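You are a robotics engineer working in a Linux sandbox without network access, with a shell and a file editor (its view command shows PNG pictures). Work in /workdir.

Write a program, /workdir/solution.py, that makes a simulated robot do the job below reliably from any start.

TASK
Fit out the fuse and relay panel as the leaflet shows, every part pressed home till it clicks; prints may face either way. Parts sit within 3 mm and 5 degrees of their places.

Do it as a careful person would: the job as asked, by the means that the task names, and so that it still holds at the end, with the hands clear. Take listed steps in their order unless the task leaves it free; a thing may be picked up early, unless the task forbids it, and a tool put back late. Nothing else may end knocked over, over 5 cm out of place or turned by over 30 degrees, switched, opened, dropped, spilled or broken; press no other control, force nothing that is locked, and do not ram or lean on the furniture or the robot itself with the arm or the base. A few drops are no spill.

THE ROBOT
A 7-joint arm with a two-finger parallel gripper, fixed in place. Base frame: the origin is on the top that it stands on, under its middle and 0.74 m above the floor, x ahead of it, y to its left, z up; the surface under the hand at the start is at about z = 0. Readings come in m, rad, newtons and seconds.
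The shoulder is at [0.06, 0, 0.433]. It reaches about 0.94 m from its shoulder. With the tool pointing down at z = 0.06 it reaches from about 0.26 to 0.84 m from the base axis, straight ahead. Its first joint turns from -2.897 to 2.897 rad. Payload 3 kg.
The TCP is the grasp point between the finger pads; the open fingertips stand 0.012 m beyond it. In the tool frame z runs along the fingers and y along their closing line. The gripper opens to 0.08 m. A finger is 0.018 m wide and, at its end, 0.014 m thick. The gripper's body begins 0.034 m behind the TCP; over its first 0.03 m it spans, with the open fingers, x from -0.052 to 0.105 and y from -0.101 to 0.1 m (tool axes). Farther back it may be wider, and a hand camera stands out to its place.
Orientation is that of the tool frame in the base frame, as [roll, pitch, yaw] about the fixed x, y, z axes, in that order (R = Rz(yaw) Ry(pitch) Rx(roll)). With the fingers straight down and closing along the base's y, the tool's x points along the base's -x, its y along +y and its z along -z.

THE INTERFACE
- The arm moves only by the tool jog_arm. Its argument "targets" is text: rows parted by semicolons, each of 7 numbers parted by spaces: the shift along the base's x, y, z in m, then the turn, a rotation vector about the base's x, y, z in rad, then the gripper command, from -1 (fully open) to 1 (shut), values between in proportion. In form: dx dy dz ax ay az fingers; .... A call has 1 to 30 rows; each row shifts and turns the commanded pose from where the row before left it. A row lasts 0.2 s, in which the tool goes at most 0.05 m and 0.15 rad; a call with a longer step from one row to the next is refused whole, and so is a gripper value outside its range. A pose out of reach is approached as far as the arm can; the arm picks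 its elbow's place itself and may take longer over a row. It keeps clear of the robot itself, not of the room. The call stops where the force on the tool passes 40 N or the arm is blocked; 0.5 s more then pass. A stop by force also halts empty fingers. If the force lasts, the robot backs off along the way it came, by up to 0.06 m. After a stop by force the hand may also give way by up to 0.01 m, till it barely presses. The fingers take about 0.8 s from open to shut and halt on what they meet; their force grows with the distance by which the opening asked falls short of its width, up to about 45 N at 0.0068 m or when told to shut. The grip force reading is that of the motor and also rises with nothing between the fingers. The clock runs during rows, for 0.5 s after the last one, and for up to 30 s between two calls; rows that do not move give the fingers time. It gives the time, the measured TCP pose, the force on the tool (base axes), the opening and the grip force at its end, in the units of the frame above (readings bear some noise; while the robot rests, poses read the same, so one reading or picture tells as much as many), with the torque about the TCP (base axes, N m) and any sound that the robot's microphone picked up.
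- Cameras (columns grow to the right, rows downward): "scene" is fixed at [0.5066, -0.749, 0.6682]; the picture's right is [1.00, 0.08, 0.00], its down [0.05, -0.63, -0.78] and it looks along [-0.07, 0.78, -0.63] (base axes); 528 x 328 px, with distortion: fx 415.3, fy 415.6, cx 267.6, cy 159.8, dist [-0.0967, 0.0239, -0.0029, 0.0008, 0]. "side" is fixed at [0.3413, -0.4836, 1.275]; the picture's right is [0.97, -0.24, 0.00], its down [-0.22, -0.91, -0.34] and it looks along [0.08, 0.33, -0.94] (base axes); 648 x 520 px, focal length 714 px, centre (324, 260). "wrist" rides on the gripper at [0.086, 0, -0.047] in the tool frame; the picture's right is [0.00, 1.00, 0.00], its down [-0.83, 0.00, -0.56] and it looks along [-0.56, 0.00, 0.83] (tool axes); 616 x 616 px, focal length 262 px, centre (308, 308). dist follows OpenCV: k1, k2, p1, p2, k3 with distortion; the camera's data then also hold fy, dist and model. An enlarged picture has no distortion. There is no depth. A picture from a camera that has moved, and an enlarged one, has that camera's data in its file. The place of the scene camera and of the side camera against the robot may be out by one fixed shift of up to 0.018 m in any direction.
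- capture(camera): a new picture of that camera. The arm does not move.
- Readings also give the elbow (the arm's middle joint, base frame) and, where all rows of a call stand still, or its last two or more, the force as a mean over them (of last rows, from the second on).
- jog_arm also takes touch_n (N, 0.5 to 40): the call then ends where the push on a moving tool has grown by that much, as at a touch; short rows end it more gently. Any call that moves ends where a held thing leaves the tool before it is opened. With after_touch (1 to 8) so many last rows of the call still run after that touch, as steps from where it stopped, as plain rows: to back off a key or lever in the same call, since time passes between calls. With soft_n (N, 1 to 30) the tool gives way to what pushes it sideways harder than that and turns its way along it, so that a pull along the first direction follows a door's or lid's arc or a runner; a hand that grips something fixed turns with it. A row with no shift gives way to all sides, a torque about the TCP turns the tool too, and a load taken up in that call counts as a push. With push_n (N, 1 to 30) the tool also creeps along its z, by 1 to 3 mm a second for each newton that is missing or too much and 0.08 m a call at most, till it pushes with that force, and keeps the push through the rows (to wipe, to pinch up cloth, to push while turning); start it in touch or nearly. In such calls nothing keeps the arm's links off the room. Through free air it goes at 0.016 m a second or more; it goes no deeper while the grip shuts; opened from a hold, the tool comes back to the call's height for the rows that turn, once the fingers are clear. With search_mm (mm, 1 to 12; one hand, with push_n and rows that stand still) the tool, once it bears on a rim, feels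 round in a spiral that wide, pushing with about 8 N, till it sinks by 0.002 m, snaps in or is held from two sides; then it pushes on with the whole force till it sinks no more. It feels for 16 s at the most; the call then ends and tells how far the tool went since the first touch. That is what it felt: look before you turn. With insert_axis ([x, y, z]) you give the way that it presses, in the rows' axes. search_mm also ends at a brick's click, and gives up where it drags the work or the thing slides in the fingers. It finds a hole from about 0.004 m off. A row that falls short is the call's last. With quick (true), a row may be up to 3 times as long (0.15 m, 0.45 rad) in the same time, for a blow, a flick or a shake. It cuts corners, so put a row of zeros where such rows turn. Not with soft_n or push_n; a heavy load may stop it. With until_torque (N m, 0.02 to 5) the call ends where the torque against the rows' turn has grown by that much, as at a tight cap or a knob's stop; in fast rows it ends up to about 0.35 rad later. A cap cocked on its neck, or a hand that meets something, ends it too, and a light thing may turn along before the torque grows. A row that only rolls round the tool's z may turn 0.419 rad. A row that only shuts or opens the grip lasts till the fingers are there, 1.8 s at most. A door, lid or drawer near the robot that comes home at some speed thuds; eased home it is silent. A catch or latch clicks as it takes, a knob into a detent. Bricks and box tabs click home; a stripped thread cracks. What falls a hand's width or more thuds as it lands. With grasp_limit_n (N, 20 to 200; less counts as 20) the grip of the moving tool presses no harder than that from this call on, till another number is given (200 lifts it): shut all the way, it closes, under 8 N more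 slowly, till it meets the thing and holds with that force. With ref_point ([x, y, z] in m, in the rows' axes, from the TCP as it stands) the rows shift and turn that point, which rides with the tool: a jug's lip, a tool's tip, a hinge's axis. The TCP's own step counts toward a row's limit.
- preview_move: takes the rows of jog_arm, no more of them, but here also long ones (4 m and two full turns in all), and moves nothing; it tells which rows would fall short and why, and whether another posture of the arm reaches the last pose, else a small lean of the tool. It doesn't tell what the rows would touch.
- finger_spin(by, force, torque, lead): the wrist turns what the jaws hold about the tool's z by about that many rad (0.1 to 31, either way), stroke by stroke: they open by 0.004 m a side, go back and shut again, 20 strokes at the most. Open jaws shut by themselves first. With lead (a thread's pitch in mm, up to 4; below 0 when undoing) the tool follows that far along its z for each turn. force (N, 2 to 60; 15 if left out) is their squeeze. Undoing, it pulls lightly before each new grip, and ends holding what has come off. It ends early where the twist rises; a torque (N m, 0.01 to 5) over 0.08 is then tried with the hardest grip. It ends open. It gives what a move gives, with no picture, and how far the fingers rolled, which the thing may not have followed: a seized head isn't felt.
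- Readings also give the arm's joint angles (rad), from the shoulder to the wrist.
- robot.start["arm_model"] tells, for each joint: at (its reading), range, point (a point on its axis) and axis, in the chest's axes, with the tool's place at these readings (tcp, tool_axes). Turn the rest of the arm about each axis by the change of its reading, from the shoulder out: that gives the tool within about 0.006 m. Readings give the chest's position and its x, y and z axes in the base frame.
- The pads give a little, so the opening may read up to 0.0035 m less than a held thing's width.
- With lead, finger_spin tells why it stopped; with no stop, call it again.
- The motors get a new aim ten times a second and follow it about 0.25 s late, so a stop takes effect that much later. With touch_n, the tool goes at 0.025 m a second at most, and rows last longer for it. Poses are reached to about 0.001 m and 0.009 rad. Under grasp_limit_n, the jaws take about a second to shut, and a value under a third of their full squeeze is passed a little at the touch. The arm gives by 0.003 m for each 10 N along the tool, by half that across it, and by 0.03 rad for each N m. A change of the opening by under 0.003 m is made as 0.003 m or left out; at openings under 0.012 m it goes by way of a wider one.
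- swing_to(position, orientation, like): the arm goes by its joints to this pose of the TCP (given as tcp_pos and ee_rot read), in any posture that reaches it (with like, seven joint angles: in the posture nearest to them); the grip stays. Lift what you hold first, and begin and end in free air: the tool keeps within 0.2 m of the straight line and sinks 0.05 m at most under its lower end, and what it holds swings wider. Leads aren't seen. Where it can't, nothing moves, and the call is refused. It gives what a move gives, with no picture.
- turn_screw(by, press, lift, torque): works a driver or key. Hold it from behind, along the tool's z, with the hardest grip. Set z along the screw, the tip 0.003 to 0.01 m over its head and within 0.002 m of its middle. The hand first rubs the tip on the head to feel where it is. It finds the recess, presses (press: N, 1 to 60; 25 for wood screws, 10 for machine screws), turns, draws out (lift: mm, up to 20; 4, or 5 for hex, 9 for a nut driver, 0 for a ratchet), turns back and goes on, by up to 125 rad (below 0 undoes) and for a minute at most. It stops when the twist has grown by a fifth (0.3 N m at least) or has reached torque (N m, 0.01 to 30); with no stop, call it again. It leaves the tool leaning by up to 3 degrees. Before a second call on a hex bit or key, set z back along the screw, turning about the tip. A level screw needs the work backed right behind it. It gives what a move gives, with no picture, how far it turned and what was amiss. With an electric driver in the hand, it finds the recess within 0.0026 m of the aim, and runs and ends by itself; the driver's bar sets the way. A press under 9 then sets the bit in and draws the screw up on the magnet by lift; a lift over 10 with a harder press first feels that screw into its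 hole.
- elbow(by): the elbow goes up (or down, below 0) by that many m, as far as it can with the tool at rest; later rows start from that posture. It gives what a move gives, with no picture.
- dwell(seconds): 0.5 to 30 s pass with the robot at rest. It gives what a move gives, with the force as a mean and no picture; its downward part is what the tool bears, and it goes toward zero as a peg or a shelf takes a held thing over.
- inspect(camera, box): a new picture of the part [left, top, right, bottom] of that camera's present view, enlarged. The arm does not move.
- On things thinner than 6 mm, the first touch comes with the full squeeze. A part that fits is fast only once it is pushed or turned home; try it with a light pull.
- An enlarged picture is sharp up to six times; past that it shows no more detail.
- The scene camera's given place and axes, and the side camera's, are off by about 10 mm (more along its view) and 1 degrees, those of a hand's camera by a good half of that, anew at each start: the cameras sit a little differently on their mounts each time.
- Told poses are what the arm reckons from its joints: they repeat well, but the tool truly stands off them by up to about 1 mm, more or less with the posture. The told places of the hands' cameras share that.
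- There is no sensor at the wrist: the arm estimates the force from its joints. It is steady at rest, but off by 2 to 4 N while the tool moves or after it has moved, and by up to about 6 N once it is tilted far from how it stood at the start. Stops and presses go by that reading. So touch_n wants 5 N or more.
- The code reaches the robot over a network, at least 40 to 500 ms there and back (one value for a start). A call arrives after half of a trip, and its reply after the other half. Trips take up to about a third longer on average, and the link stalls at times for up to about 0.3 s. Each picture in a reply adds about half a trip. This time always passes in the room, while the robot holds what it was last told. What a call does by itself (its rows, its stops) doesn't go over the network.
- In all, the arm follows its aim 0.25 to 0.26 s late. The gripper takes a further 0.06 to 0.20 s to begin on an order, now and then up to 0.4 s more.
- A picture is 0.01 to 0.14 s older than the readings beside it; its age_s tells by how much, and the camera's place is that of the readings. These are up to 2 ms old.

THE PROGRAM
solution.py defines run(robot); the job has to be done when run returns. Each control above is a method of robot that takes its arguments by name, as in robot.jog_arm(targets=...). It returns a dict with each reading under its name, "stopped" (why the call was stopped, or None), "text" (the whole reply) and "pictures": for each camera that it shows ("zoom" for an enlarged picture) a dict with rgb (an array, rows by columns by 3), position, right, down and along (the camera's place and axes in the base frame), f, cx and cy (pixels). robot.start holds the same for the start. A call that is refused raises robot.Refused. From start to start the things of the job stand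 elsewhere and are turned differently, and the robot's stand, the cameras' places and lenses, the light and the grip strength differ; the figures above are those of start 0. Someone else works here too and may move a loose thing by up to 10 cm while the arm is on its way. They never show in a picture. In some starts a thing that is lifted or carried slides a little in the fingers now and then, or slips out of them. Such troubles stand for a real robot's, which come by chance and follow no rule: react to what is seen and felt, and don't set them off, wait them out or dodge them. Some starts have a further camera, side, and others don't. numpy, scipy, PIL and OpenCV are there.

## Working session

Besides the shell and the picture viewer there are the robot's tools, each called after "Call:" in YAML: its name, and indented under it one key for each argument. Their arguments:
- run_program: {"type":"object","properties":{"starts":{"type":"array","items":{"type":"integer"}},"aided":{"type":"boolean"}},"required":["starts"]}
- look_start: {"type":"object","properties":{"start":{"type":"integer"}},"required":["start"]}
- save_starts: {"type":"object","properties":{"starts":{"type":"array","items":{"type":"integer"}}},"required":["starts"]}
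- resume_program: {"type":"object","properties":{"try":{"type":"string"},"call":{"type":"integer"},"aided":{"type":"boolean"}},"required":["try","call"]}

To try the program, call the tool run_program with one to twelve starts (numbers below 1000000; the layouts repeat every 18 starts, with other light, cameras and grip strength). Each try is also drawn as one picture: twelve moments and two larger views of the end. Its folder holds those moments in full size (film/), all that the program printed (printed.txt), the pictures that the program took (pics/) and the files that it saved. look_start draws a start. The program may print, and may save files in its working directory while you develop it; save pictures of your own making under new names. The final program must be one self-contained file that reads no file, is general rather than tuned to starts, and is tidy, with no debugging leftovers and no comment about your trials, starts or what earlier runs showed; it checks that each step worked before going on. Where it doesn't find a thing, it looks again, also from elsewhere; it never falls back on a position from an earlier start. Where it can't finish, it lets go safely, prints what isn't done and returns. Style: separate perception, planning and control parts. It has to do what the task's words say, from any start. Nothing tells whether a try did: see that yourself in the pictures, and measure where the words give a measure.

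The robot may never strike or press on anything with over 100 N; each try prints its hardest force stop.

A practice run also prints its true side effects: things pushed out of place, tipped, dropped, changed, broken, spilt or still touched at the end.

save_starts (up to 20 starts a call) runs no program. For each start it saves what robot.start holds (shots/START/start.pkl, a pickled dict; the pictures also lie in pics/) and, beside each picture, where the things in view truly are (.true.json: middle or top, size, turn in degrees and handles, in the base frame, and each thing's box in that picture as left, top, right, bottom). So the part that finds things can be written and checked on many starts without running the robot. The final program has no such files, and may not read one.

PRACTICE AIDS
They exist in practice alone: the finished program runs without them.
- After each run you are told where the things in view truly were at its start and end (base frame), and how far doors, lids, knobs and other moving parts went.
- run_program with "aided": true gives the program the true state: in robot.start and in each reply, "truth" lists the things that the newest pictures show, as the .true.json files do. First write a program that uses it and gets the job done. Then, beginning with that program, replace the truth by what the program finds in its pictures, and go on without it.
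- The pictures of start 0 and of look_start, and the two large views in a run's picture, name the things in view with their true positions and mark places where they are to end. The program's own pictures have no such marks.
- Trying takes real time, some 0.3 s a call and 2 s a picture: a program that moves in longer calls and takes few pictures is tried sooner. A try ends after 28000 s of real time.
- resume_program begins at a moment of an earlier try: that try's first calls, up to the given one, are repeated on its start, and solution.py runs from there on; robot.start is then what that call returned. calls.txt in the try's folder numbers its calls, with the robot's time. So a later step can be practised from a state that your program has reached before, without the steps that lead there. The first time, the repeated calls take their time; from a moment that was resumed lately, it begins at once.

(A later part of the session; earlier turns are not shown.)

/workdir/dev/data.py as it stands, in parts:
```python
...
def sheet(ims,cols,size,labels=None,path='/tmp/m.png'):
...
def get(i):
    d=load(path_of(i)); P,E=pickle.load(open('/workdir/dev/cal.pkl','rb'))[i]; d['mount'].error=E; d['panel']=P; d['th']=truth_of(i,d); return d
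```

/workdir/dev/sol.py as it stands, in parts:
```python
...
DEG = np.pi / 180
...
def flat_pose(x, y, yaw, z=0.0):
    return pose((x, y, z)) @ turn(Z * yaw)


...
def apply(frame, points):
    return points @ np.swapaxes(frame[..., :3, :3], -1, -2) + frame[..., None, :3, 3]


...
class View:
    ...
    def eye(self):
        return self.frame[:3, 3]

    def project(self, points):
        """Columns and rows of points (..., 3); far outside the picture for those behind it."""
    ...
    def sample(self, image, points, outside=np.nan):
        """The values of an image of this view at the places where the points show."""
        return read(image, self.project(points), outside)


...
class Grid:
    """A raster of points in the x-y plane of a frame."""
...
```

```bash
cd /workdir; cat dev/src/55_views.py dev/src/70_driver.py dev/collect.py dev/data.py dev/build.py
```

```text
# ======================================================================================
# Planning: postures and places to look from
# ======================================================================================

def best_posture(arm, goals, costs, hand, obstacles, joints_now, margin=0.02):
    """The cheapest goal that the arm reaches with room to spare: the goal and the joints."""
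    free = np.flatnonzero(obstacles.clearance(hand, goals) >= margin)
    free = free[np.argsort(costs[free])]
    for batch in np.array_split(free, len(free) // 120 + 1):
        if not len(batch):
            continue
        index, joints = arm.postures(goals[batch])
        if len(index):
            total = (costs[batch[index]] + 0.5 * arm.strain(joints) + 0.2 * norm(joints - joints_now, axis=1)
                     + np.where(arm.clearance(joints, obstacles) >= margin, 0, np.inf))
            if np.isfinite(total.min()):
                return goals[batch[index[total.argmin()]]], joints[total.argmin()]
    return None


def lookouts(place, toward, distance, mount, roll=None):
    """Tool poses from which the camera sees a place, clear of the fingers, and their costs.

    The wish is a camera at that distance in the direction toward, seen from the place.
    """
    goals, costs = [], []
    around = np.arange(8) * np.pi / 4
    leans = [(0, 0)] + [(lean * DEG, side) for lean in (12, 25, 40) for side in around]
    rolls = np.arange(12) * np.pi / 6
    aside = unit(np.cross(toward, X if abs(toward[0]) < 0.9 else Y))
    for lean, side in leans:
        ray = -Rotation.from_rotvec(lean * Rotation.from_rotvec(toward * side).apply(aside)).apply(toward)
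        ups = np.stack([np.cos(rolls), np.sin(rolls), 0 * rolls], axis=1)
        rights = unit(np.cross(ups, ray))
        axes = np.stack([rights, np.cross(ray, rights), np.broadcast_to(ray, rights.shape)], axis=2)
        for stretch in (1, 1.35):
            cameras = pose(place - ray * distance * stretch, axes) @ turn(-X * 17 * DEG)
            goals.append(cameras @ inv(mount))
            unwished = 0 * rolls if roll is None else 0.8 * np.abs(wrapped(rolls - roll))
            costs.append(3 * lean + 2 * (stretch - 1) + unwished + 0.5 * (1 + goals[-1][:, 2, 2]))
    return np.concatenate(goals), np.concatenate(costs)
# ======================================================================================
# Control: the robot's calls
# ======================================================================================

class Trouble(Exception):
    """A step did not work out."""


class Driver:
    """Moves the robot and keeps its latest readings."""

    def __init__(self, robot):
        self.robot = robot
        self.mount = Mount()
        self.command = -1.0
        self.clicks = 0
        self.note(robot.start)
        self.aim = self.tool
        self.mount.note(self.tool, View(robot.start['pictures']['wrist']).told)

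    def note(self, reply):
        self.reply = reply
        self.tool = pose(reply['tcp_pos'], Rotation.from_euler('xyz', reply['ee_rot']).as_matrix())
        self.joints = np.array(reply['joint angles'])
        self.force = np.array(reply['ft_force'])
        self.opening = reply['grip_width']
        heard = [line for line in reply['text'].splitlines() if line.startswith('heard')]
        self.clicks += any('snap' in line or 'click' in line for line in heard)

    def swing(self, goal, joints):
        angles = Rotation.from_matrix(goal[:3, :3]).as_euler('xyz')
        try:
            self.note(self.robot.swing_to(position=goal[:3, 3].tolist(), orientation=angles.tolist(),
                                          like=joints.tolist()))
        except self.robot.Refused as refusal:
            raise Trouble(f'the arm refused a swing: {refusal}')
        if not self.settle(goal):
            raise Trouble('a swing was stopped')

    def glide(self, goal, step=0.025, **options):
        """Go straight to the goal, at most a step a row; tells whether the tool got there."""
        shift, spin = difference(goal, self.aim)
        rows = int(np.ceil(max(norm(shift) / step, norm(spin) / 0.1, 1)))
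        row = ' '.join(f'{value:.6f}' for value in (*shift / rows, *spin / rows, self.command))
        for done in range(0, rows, 30):
            self.note(self.robot.jog_arm(targets=';'.join([row] * min(30, rows - done)), **options))
            if self.reply['stopped']:
                break
        return self.settle(goal)

    def settle(self, goal):
        arrived = not self.reply['stopped'] and 'out of reach' not in self.reply['text']
        self.aim = goal if arrived else self.tool
        return arrived

    def grip(self, opening, limit=200):
        self.command = float(np.clip(1 - opening / 0.04, -1, 1))
        self.glide(self.aim, grasp_limit_n=limit)

    def look(self):
        return self.wrist_view(self.robot.capture(camera='wrist')['pictures']['wrist'])

    def zoom(self, place, radius):
        """An enlarged picture of a ball round a place."""
        whole = View(self.robot.start['pictures']['wrist'], self.mount)
        whole.told = self.tool @ self.mount.told()
        size = len(whole.rgb)
        local = apply(inv(whole.frame), place[None])[0]
        half = np.clip(whole.focal[0] * radius * norm(local) / local[2] ** 2, size / 12, size / 2)
        column, row = np.clip(whole.project(place), half, size - half)
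        box = [int(column - half), int(row - half), int(column - half) + int(2 * half), int(row - half) + int(2 * half)]
        return self.wrist_view(self.robot.inspect(camera='wrist', box=box)['pictures']['zoom'])

    def wrist_view(self, picture):
        view = View(picture, self.mount)
        self.mount.note(self.tool, view.told)
        view.tool = view.told @ inv(self.mount.told())
        return view
import pickle, time
LOG = open('log.txt', 'w')
def log(*a): print(*a, file=LOG, flush=True)
def run(robot):
    d = Driver(robot); arm = Arm(robot.start); data = {'start': {k: v for k, v in robot.start.items()}, 'views': []}
    truth = {t['name']: t for t in robot.start['truth']}
    def learn(reply):
        for t in reply.get('truth', []): truth[t['name']] = t
    cap, ins = robot.capture, robot.inspect
    class R:
        def __getattr__(s, k): return getattr(robot, k)
        def capture(s, **k):
            r = cap(**k); learn(r); s.last = r['pictures'][k['camera']]; return r
        def inspect(s, **k):
            r = ins(**k); learn(r); s.last = r['pictures']['zoom']; return r
    d.robot = R()
    def keep(tag):
        p = dict(d.robot.last); p['rgb'] = cv2.imencode('.png', p['rgb'])[1]
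        data['views'].append((tag, p, d.tool, d.aim, d.joints))
    hand = PALM + fingers(0.08)
    base = STAND + Boxes.spanning((-2000, 2000, -2000, 2000, -100, 0))
    def travel(goal, q, obstacles):
        way = arm.route(d.joints, q, hand, obstacles)
        if way is None: log('no route'); return False
        for j in way:
            g = goal if j is way[-1] else arm.tools(j)[0]
            t = time.time(); t0 = d.reply['t']; q0 = d.joints
            try: d.swing(g, j)
            except Trouble as e: log('TROUBLE', e, d.reply['text']); return False
            log('  swing', np.round(np.abs(j - q0).max(), 2), 'dq', np.round(np.abs(d.joints - j).max(), 3), 'sim', round(d.reply['t'] - t0, 1), 'real', round(time.time() - t, 1))
        return True
    def visit(place, toward, dist, obstacles, roll=None):
        goals, costs = lookouts(place, toward, dist, d.mount.true(), roll)
        b = best_posture(arm, goals, costs, hand, obstacles, d.joints)
        if b is None: log('no posture'); return False
        return travel(*b, obstacles)
    panel = spot_panel([View(p) for p in robot.start['pictures'].values()])
    d.glide(pose((0, 0, max(0.36 - d.tool[2, 3], 0))) @ d.aim)
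    slab = base + Boxes.spanning((200, 1200, -1200, 1200, 0, 285), (0, 200, 280, 1200, 0, 285), (0, 200, -1200, -220, 0, 285))
    visit(panel[:3, 3], Z, 0.43, slab); d.look(); keep('wide0'); d.zoom(panel[:3, 3], 0.22); keep('mid0')
    L = truth['leaflet']
    if apply(inv(panel), np.array([L['centre']]))[0, 1] < 0: panel = panel @ turn(Z * np.pi)
    data['panel'] = panel
    leaf = flat_pose(*L['centre'][:2], L['yaw'] * DEG)
    obstacles = (base + Boxes.spanning((-215, 215, -100, 100, 0, 275)).at(leaf)
                 + Boxes.spanning((-1500, 1500, 340, 600, 0, 1500), (-550, 550, -300, 300, 0, 50), (-1500, 1500, 200, 600, 560, 1500)).at(panel))
    for t in truth.values():
        if t['size'][2] > 0.06 and t['name'] != 'leaflet':
            obstacles = obstacles + Boxes(pose(t['centre']), np.array(t['size']) / 2 + 0.01)
    P = lambda x, y, z=0: apply(panel, np.array([[x, y, z]]))[0]
    for i, x in enumerate((-0.28, 0.28)):
        if visit(P(x, -0.02), Z, 0.43, obstacles): d.look(); keep('wide%d' % (i + 1)); d.zoom(P(x, -0.02), 0.22); keep('mid%d' % (i + 1))
    if visit(P(0, 0.3, 0.45), unit(panel[:3, :3] @ [0, -1, 0.1]), 0.45, obstacles): d.look(); keep('wall')
    out = heading(panel[:3, 3] - arm.shoulder)
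    for i, (tx, ty, dist, roll) in enumerate([(0, 0, 0.19, 0), (0.6, -0.2, 0.2, 1.6), (0, -0.65, 0.3, 1.0), (0, -0.1, 0.33, -0.5), (-0.6, -0.2, 0.2, -1.6), (0, -0.6, 0.18, -2.5)]):
        if visit(P(0, -0.015, 0.035), unit(panel[:3, :3] @ [tx, ty, 1]), dist, obstacles, out + np.pi + roll):
            d.zoom(P(0, -0.015, 0.035), 0.105); keep('cal%d' % i)
    parts = [t for t in truth.values() if max(t['size']) < 0.13 and t['size'][2] < 0.06]
    parts.sort(key=lambda t: apply(inv(panel), np.array([t['centre']]))[0, 0])
    for k, lean in enumerate([(0, 0), (0.45, -0.35), (-0.45, -0.35)]):
        for t in (parts if k % 2 == 0 else parts[::-1]):
            c = np.array(t['centre'])
            if visit(c, unit(panel[:3, :3] @ [*lean, 1]), 0.24, obstacles):
                d.zoom(c, 0.08 if 'cover' in t['name'] else 0.055); keep('%s/%d' % (t['name'], k))
    data['truth'] = truth
    pickle.dump(data, open('data.pkl', 'wb'))
import sys; sys.path.insert(0,'/workdir/dev')
from sol import *
import pickle,glob,time,os
np.set_printoptions(suppress=True,linewidth=200,precision=3)
def load(path):
    d=pickle.load(open(path,'rb')); m=Mount(); d['mount']=m; V={}
    for tag,p,tool,aim,q in d['views']:
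        p['rgb']=cv2.imdecode(p['rgb'],1); v=View(p,m); m.note(tool,v.told); v.aim=aim; v.q=q; v.reading=tool; V[tag]=v
    for v in V.values(): v.tool=v.told@inv(m.told())
    d['V']=V; return d
def sheet(ims,cols,size,labels=None,path='/tmp/m.png'):
    out=[]
    for k,im in enumerate(ims):
        im=np.clip(np.nan_to_num(im),0,255).astype(np.uint8)
        if im.ndim==2: im=np.dstack([im]*3)
        s=size/im.shape[1]; im=cv2.resize(im,None,fx=s,fy=s,interpolation=cv2.INTER_AREA if s<1 else cv2.INTER_CUBIC)
        if labels: cv2.putText(im,str(labels[k]),(2,12),0,0.45,(255,0,0),1)
        out.append(im)
    H=max(i.shape[0] for i in out); W=max(i.shape[1] for i in out); rows=(len(out)+cols-1)//cols
    S=np.zeros((rows*H,cols*W,3),np.uint8)
    for k,im in enumerate(out): S[k//cols*H:k//cols*H+im.shape[0],k%cols*W:k%cols*W+im.shape[1]]=im
    cv2.imwrite(path,S[...,::-1])
def path_of(i): return sorted(glob.glob(f'/workdir/runs/01[234]_start{i}/data.pkl'))[-1]
def truth_of(i,d):
    th={t['name']:t for t in d['start']['truth']}
    for n,t in d['truth'].items(): th.setdefault(n,t)
    return th
def get(i):
    d=load(path_of(i)); P,E=pickle.load(open('/workdir/dev/cal.pkl','rb'))[i]; d['mount'].error=E; d['panel']=P; d['th']=truth_of(i,d); return d
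import sys,glob,os
def text(tail=None,skip=()):
    parts=[open(f).read().rstrip('\n') for f in sorted(glob.glob('/workdir/dev/src/*.py')) if not any(s in f for s in skip)]
    if tail: parts.append(open(tail).read().rstrip('\n'))
    return '\n\n\n'.join(parts)+'\n'
if __name__=='__main__':
    open('/workdir/dev/sol.py','w').write(text())
    if len(sys.argv)>1: open('/workdir/solution.py','w').write(text(None if sys.argv[1]=='final' else sys.argv[1]))
```

```bash
cd /workdir/dev; python3 -c "
from data import *
d=get(3); V=d['V']
print(list(V.keys())[:16]); print({k:V[k].rgb.shape for k in list(V)[:16]})
for n,t in d['th'].items(): print(n,{k:v for k,v in t.items() if k not in('name',)})
sheet([V[k].rgb for k in ['wide0','wide1','wide2','mid0','mid1','mid2']],3,560)
"
```

```text
['wide0', 'mid0', 'wide1', 'mid1', 'wide2', 'mid2', 'wall', 'cal0', 'cal1', 'cal2', 'cal3', 'cal4', 'cal5', 'five amp fuse/0', 'fifteen amp fuse/0', 'lamp relay/0']
{'wide0': (616, 616, 3), 'mid0': (616, 616, 3), 'wide1': (616, 616, 3), 'mid1': (616, 616, 3), 'wide2': (616, 616, 3), 'mid2': (616, 616, 3), 'wall': (616, 616, 3), 'cal0': (616, 616, 3), 'cal1': (616, 616, 3), 'cal2': (616, 616, 3), 'cal3': (616, 616, 3), 'cal4': (616, 616, 3), 'cal5': (616, 616, 3), 'five amp fuse/0': (616, 616, 3), 'fifteen amp fuse/0': (616, 616, 3), 'lamp relay/0': (616, 616, 3)}
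five amp fuse {'centre': [0.253, 0.255, 0.01], 'size': [0.005, 0.019, 0.019], 'yaw': 36.0, 'tilt': 87, 'foot_top_z': [0.007, 0.014]}
ten amp fuse {'centre': [0.341, 0.238, 0.01], 'size': [0.005, 0.019, 0.019], 'yaw': 48.0, 'tilt': 87, 'foot_top_z': [0.007, 0.014]}
twenty amp fuse {'centre': [0.563, 0.155, 0.002], 'size': [0.005, 0.019, 0.019], 'yaw': -30.0, 'tilt': 87, 'foot_top_z': [-0.001, 0.006]}
fifteen amp fuse {'centre': [0.32, 0.391, 0.002], 'size': [0.005, 0.019, 0.019], 'yaw': -138.0, 'tilt': 87, 'foot_top_z': [-0.001, 0.006]}
seven and a half amp fuse {'centre': [0.435, 0.41, 0.002], 'size': [0.005, 0.019, 0.019], 'yaw': -129.0, 'tilt': 87, 'foot_top_z': [-0.001, 0.006]}
thirty amp fuse {'centre': [0.413, 0.13, 0.002], 'size': [0.005, 0.019, 0.019], 'yaw': -28.0, 'tilt': 87, 'foot_top_z': [-0.001, 0.006]}
starter relay {'centre': [0.653, 0.35, 0.01], 'size': [0.024, 0.02, 0.037], 'yaw': -48.0, 'tilt': 90, 'foot_top_z': [0.0, 0.02]}
lamp relay {'centre': [0.323, 0.192, 0.01], 'size': [0.024, 0.02, 0.037], 'yaw': -76.0, 'tilt': 90, 'foot_top_z': [0.0, 0.02]}
flasher unit {'centre': [0.825, 0.224, 0.013], 'size': [0.026, 0.026, 0.043], 'yaw': -121.0, 'tilt': 90, 'foot_top_z': [0.0, 0.026]}
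ignition unit {'centre': [0.837, 0.167, 0.011], 'size': [0.046, 0.022, 0.051], 'yaw': -48.0, 'tilt': 90, 'foot_top_z': [0.0, 0.022]}
diode block {'centre': [0.443, 0.08, 0.007], 'size': [0.018, 0.013, 0.035], 'yaw': 164.0, 'tilt': 90, 'foot_top_z': [0.0, 0.013]}
test port bung {'centre': [0.463, 0.372, 0.009], 'size': [0.017, 0.017, 0.021], 'yaw': -85.0, 'tilt': 90, 'foot_top_z': [-0.001, 0.019]}
fuse cover {'centre': [0.143, 0.453, 0.01], 'size': [0.121, 0.033, 0.02], 'yaw': -13.0, 'tilt': 0, 'foot_top_z': [0.0, 0.021]}
fuse parts board {'centre': [0.196, 0.209, 0.009], 'size': [0.17, 0.14, 0.017], 'yaw': -4.0, 'tilt': 0, 'foot_top_z': [0.0, 0.017]}
leaflet {'centre': [0.451, 0.555, 0.133], 'size': [0.42, 0.193, 0.265], 'yaw': -3.0, 'tilt': 0, 'foot_top_z': [0.0, 0.265]}
relay parts board {'centre': [0.69, 0.25, 0.01], 'size': [0.17, 0.14, 0.019], 'yaw': 0.0, 'tilt': 0, 'foot_top_z': [0.0, 0.019]}
terminal wax tin {'centre': [0.97, 0.6, 0.04], 'size': [0.094, 0.094, 0.08], 'yaw': -14.0, 'tilt': 0, 'foot_top_z': [0.0, 0.08]}
freeze spray can {'centre': [-0.05, 0.61, 0.103], 'size': [0.062, 0.062, 0.205], 'yaw': 8.0, 'tilt': 0, 'foot_top_z': [0.0, 0.205]}
```

View /tmp/m.png

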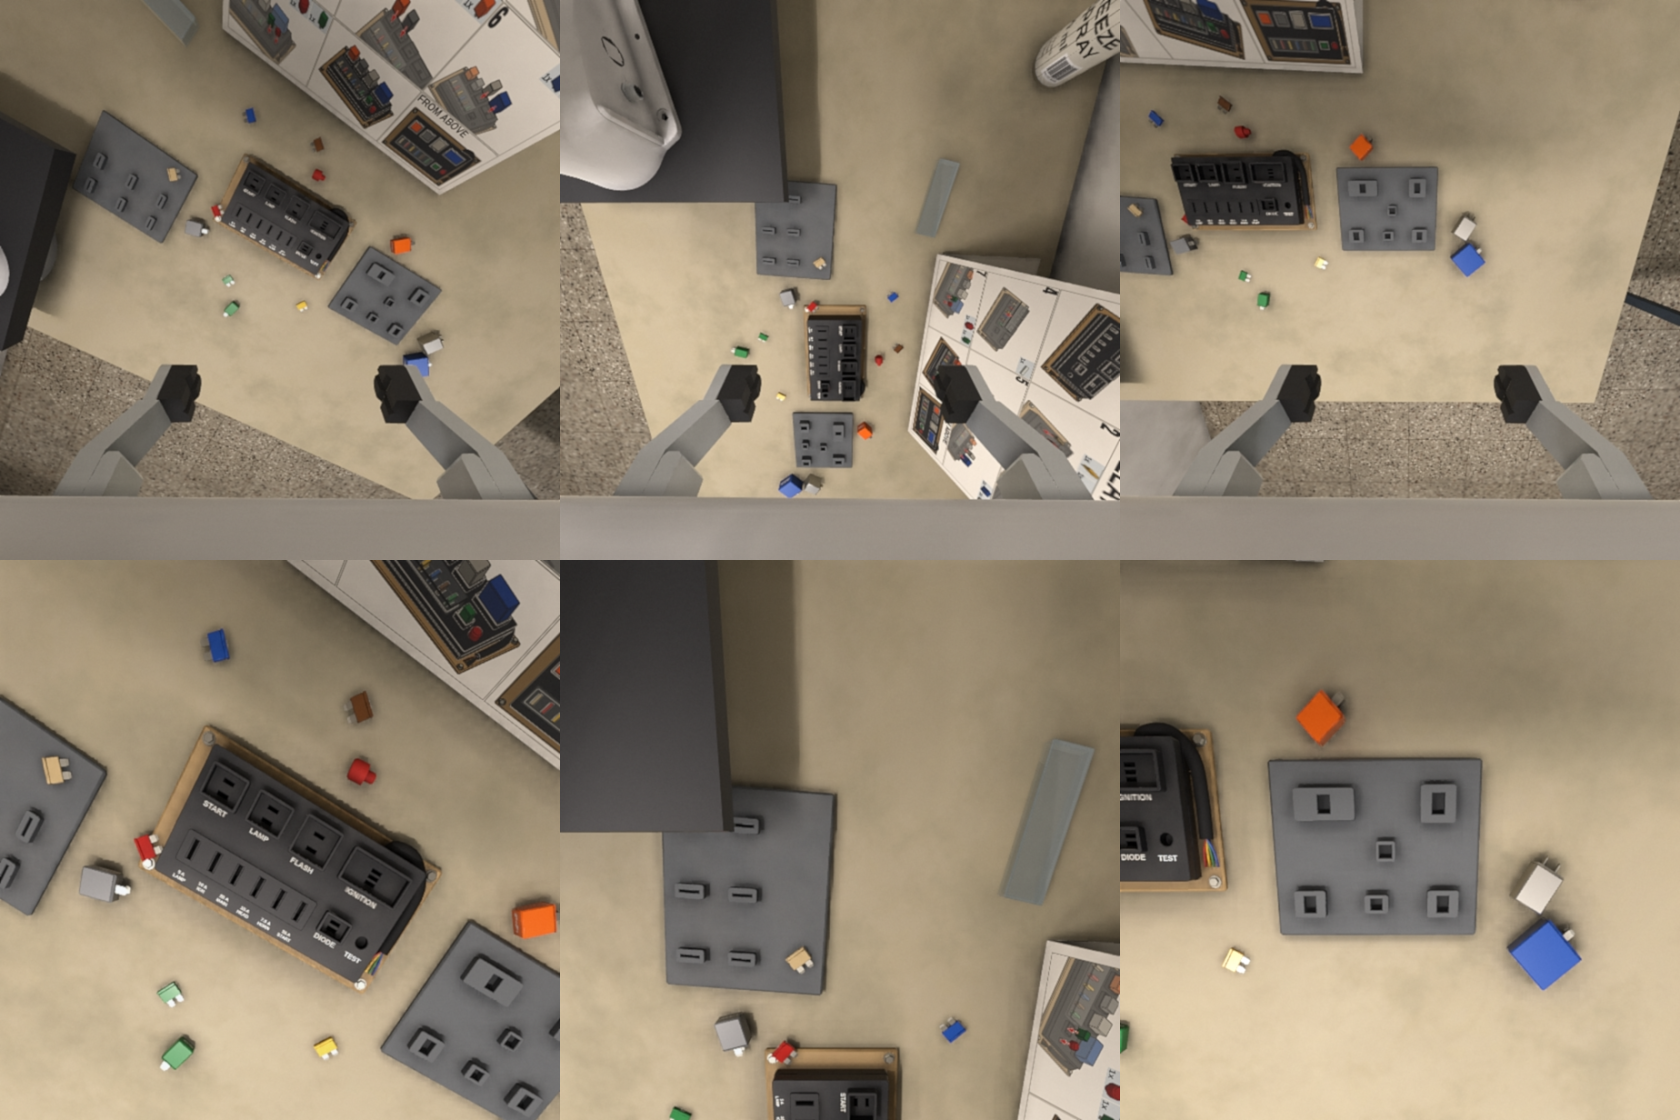

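```bash
cd /workdir/dev; python3 -c "
from data import *
d=get(5); V=d['V']
names=[n for n in d['th'] if n+'/0' in V]
ims=[];lab=[]
for k in range(3):
  for n in names:
    v=V.get(f'{n}/{k}')
    if v is None: ims.append(np.zeros((10,10,3))); lab.append(''); continue
    c=v.project(np.array(d['th'][n]['centre'])); r=300 if 'cover' in n else 200
    ims.append(cv2.getRectSubPix(v.rgb,(2*r,2*r),tuple(map(float,c)))); lab.append(n[:12])
sheet(ims,8,210,lab)
"
```

```text
(no output)
```

View /tmp/m.png

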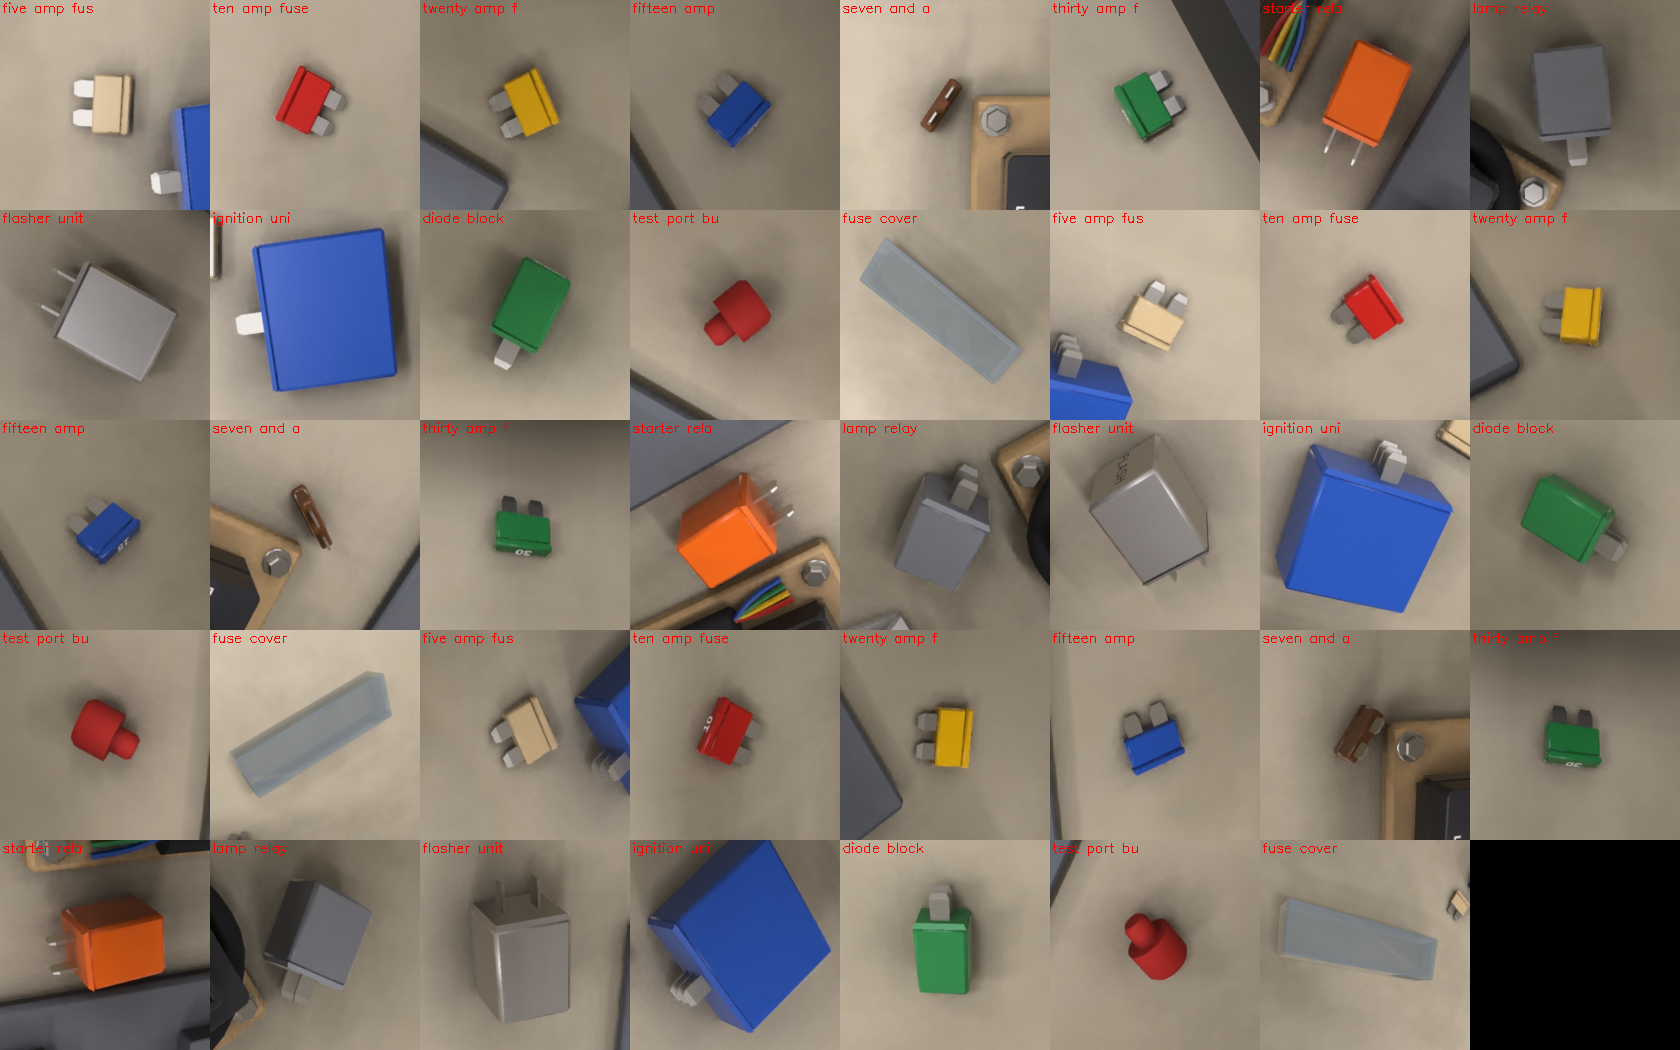

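```bash
cd /workdir/dev; python3 -c "
from data import *
ims=[];lab=[]
for i in range(18):
  d=get(i); V=d['V']
  for n in ('fuse parts board','relay parts board'):
    t=d['th'][n]; F=flat_pose(*t['centre'][:2],t['yaw']*DEG,0.017 if 'fuse' in n else 0.019)
    g=Grid(F,0.1,0.085,0.0008)
    best=max((k for k in V if k.startswith('mid')),key=lambda k:np.isfinite(V[k].sample(V[k].rgb,g.points)).mean()-0.1*norm(V[k].eye[:2]-F[:2,3]))
    ims.append(V[best].sample(V[best].rgb,g.points)[::-1]*1.3); lab.append(f'{i} {n[:5]}')
sheet(ims,6,251,lab)
"
```

```text
(no output)
```

View /tmp/m.png

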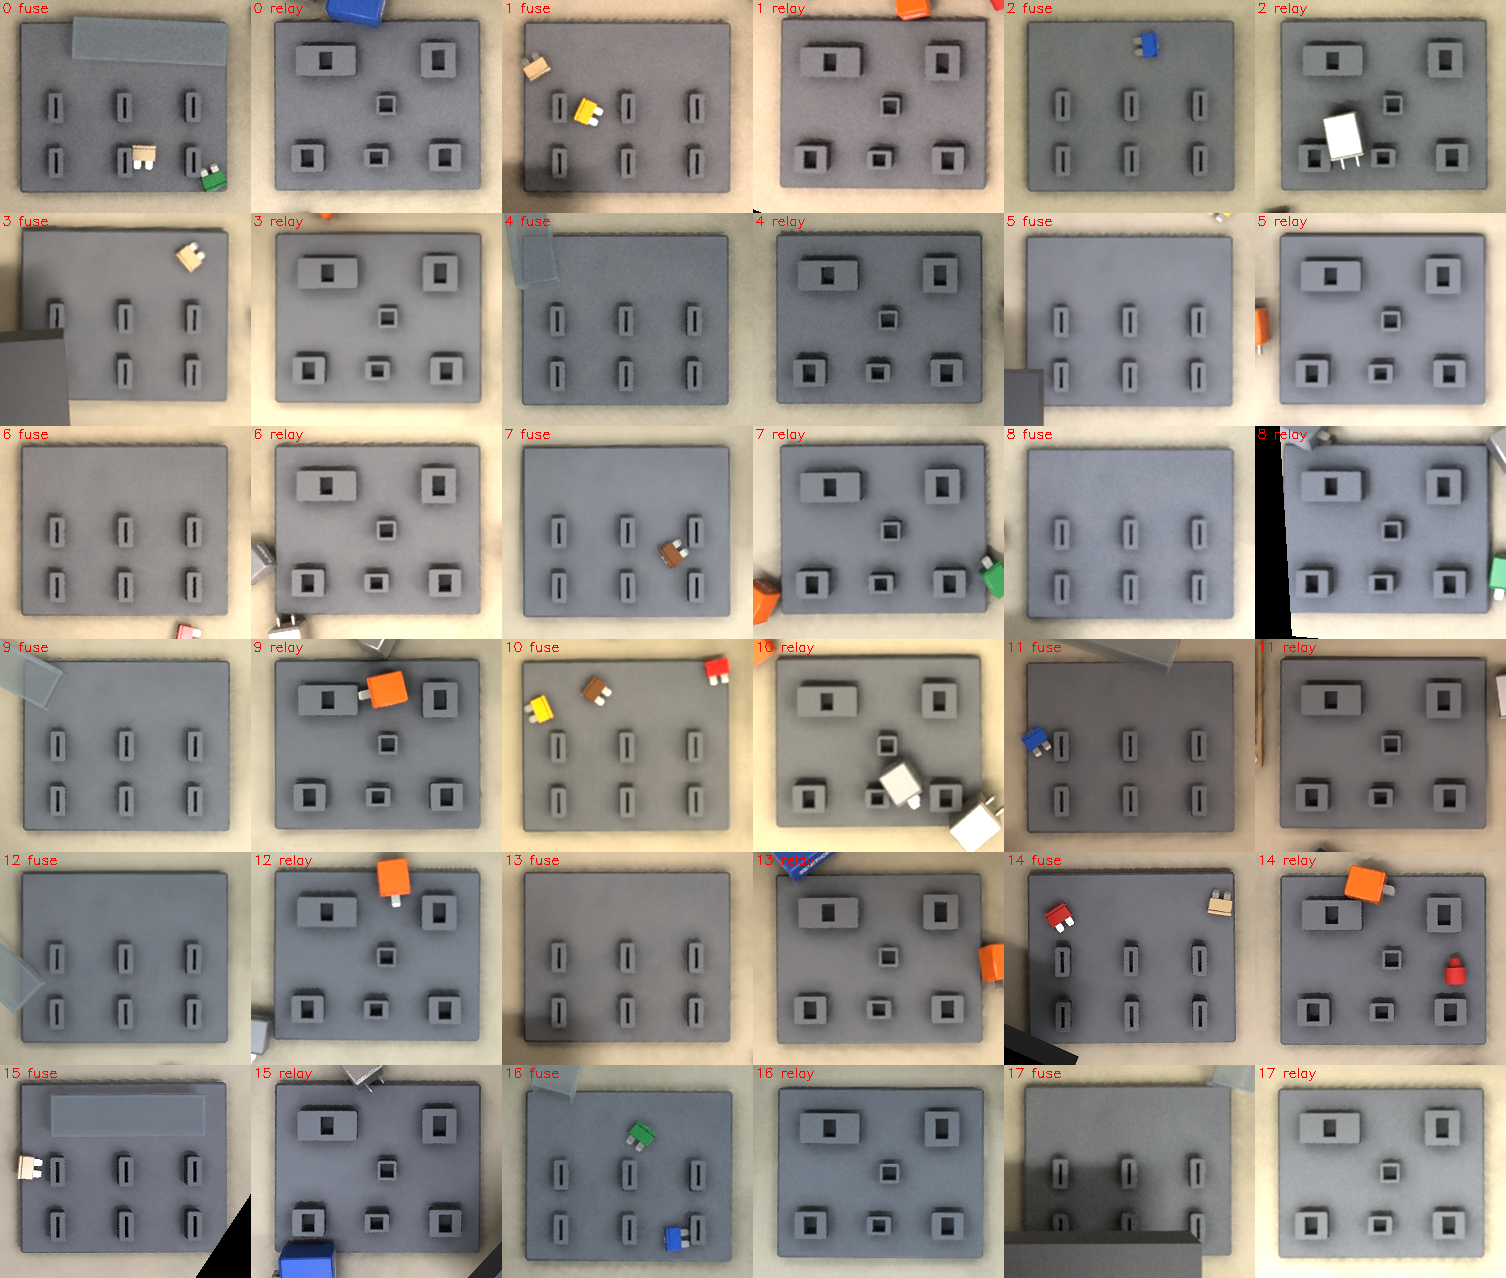

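```bash
cd /workdir/dev; python3 -c "
from data import *
allp=[]
for i in range(18):
  d=get(i); P=d['panel']
  pts={n:apply(inv(P),np.array([t['centre']]))[0] for n,t in d['th'].items()}
  pp=np.array([p for n,p in pts.items() if max(d['th'][n]['size'])<0.13 and d['th'][n]['size'][2]<0.06])
  print(i,'x',pp[:,0].min().round(2),pp[:,0].max().round(2),'y',pp[:,1].min().round(2),pp[:,1].max().round(2),'robot',apply(inv(P),np.array([[0.06,0,0]]))[0,:2],{n[:6]:p[:2].round(2).tolist() for n,p in pts.items() if n[:4] in('leaf','term','free')})
ims=[]
for i in (2,6,9,12,14,17):
  d=get(i); V=d['V']; g=Grid(d['panel'],0.7,0.45,0.002)
  for k in ('wide0','wide1','wide2'): ims.append(V[k].sample(V[k].rgb,g.points)[::-1])
sheet(ims,3,500)
"
```

```text
0 x -0.22 0.22 y -0.22 0.16 robot [-0.357 -0.288] {'leafle': [-0.07, 0.27], 'freeze': [-0.5, 0.33], 'termin': [0.52, 0.32]}
1 x -0.32 0.26 y -0.21 0.12 robot [-0.34 -0.33] {'freeze': [-0.5, 0.33], 'leafle': [0.0, 0.29], 'termin': [0.52, 0.32]}
2 x -0.23 0.37 y -0.19 0.15 robot [ 0.458 -0.24 ] {'leafle': [0.07, 0.29], 'freeze': [-0.5, 0.33], 'termin': [0.52, 0.32]}
3 x -0.31 0.39 y -0.2 0.17 robot [-0.39  -0.281] {'leafle': [0.0, 0.27], 'termin': [0.52, 0.32], 'freeze': [-0.5, 0.33]}
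4 x -0.33 0.36 y -0.21 0.08 robot [ 0.49 -0.03] {'leafle': [-0.06, 0.26], 'freeze': [-0.5, 0.33]}
5 x -0.3 0.33 y -0.26 0.14 robot [-0.39  -0.279] {'leafle': [-0.13, 0.24], 'termin': [0.52, 0.32], 'freeze': [-0.5, 0.33]}
6 x -0.33 0.37 y -0.21 0.09 robot [-0.357 -0.288] {'leafle': [-0.09, 0.26], 'freeze': [-0.5, 0.33]}
7 x -0.35 0.36 y -0.24 0.14 robot [-0.44 -0.33] {'leafle': [-0.05, 0.29], 'freeze': [-0.5, 0.33], 'termin': [0.52, 0.32]}
8 x -0.35 0.39 y -0.21 0.14 robot [-0.4  -0.22] {'leafle': [0.05, 0.26], 'freeze': [-0.5, 0.33], 'termin': [0.52, 0.32]}
9 x -0.38 0.32 y -0.17 0.07 robot [-0.409 -0.238] {'leafle': [-0.07, 0.24], 'freeze': [-0.5, 0.33], 'termin': [0.52, 0.32]}
10 x -0.3 0.33 y -0.17 0.11 robot [-0.49  -0.329] {'leafle': [0.0, 0.27], 'freeze': [-0.5, 0.33]}
11 x -0.34 0.32 y -0.28 0.12 robot [-0.441 -0.279] {'leafle': [0.03, 0.27], 'freeze': [-0.5, 0.33], 'termin': [0.52, 0.32]}
12 x -0.36 0.31 y -0.17 0.14 robot [-0.4  -0.27] {'freeze': [-0.5, 0.33], 'leafle': [0.01, 0.27], 'termin': [0.52, 0.32]}
13 x -0.29 0.36 y -0.18 0.19 robot [-0.34  -0.331] {'leafle': [-0.0, 0.28], 'freeze': [-0.5, 0.33], 'termin': [0.52, 0.32]}
14 x -0.33 0.31 y -0.15 0.16 robot [-0.4   -0.219] {'leafle': [-0.03, 0.27], 'freeze': [-0.5, 0.33], 'termin': [0.52, 0.32]}
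15 x -0.31 0.25 y -0.17 0.17 robot [ 0.507 -0.087] {'leafle': [0.08, 0.29], 'freeze': [-0.5, 0.33]}
16 x -0.3 0.37 y -0.19 0.21 robot [-0.44  -0.181] {'leafle': [0.13, 0.27], 'freeze': [-0.5, 0.33], 'termin': [0.52, 0.32]}
17 x -0.37 0.38 y -0.27 0.12 robot [-0.29  -0.278] {'leafle': [0.02, 0.28], 'freeze': [-0.5, 0.33], 'termin': [0.52, 0.32]}
```

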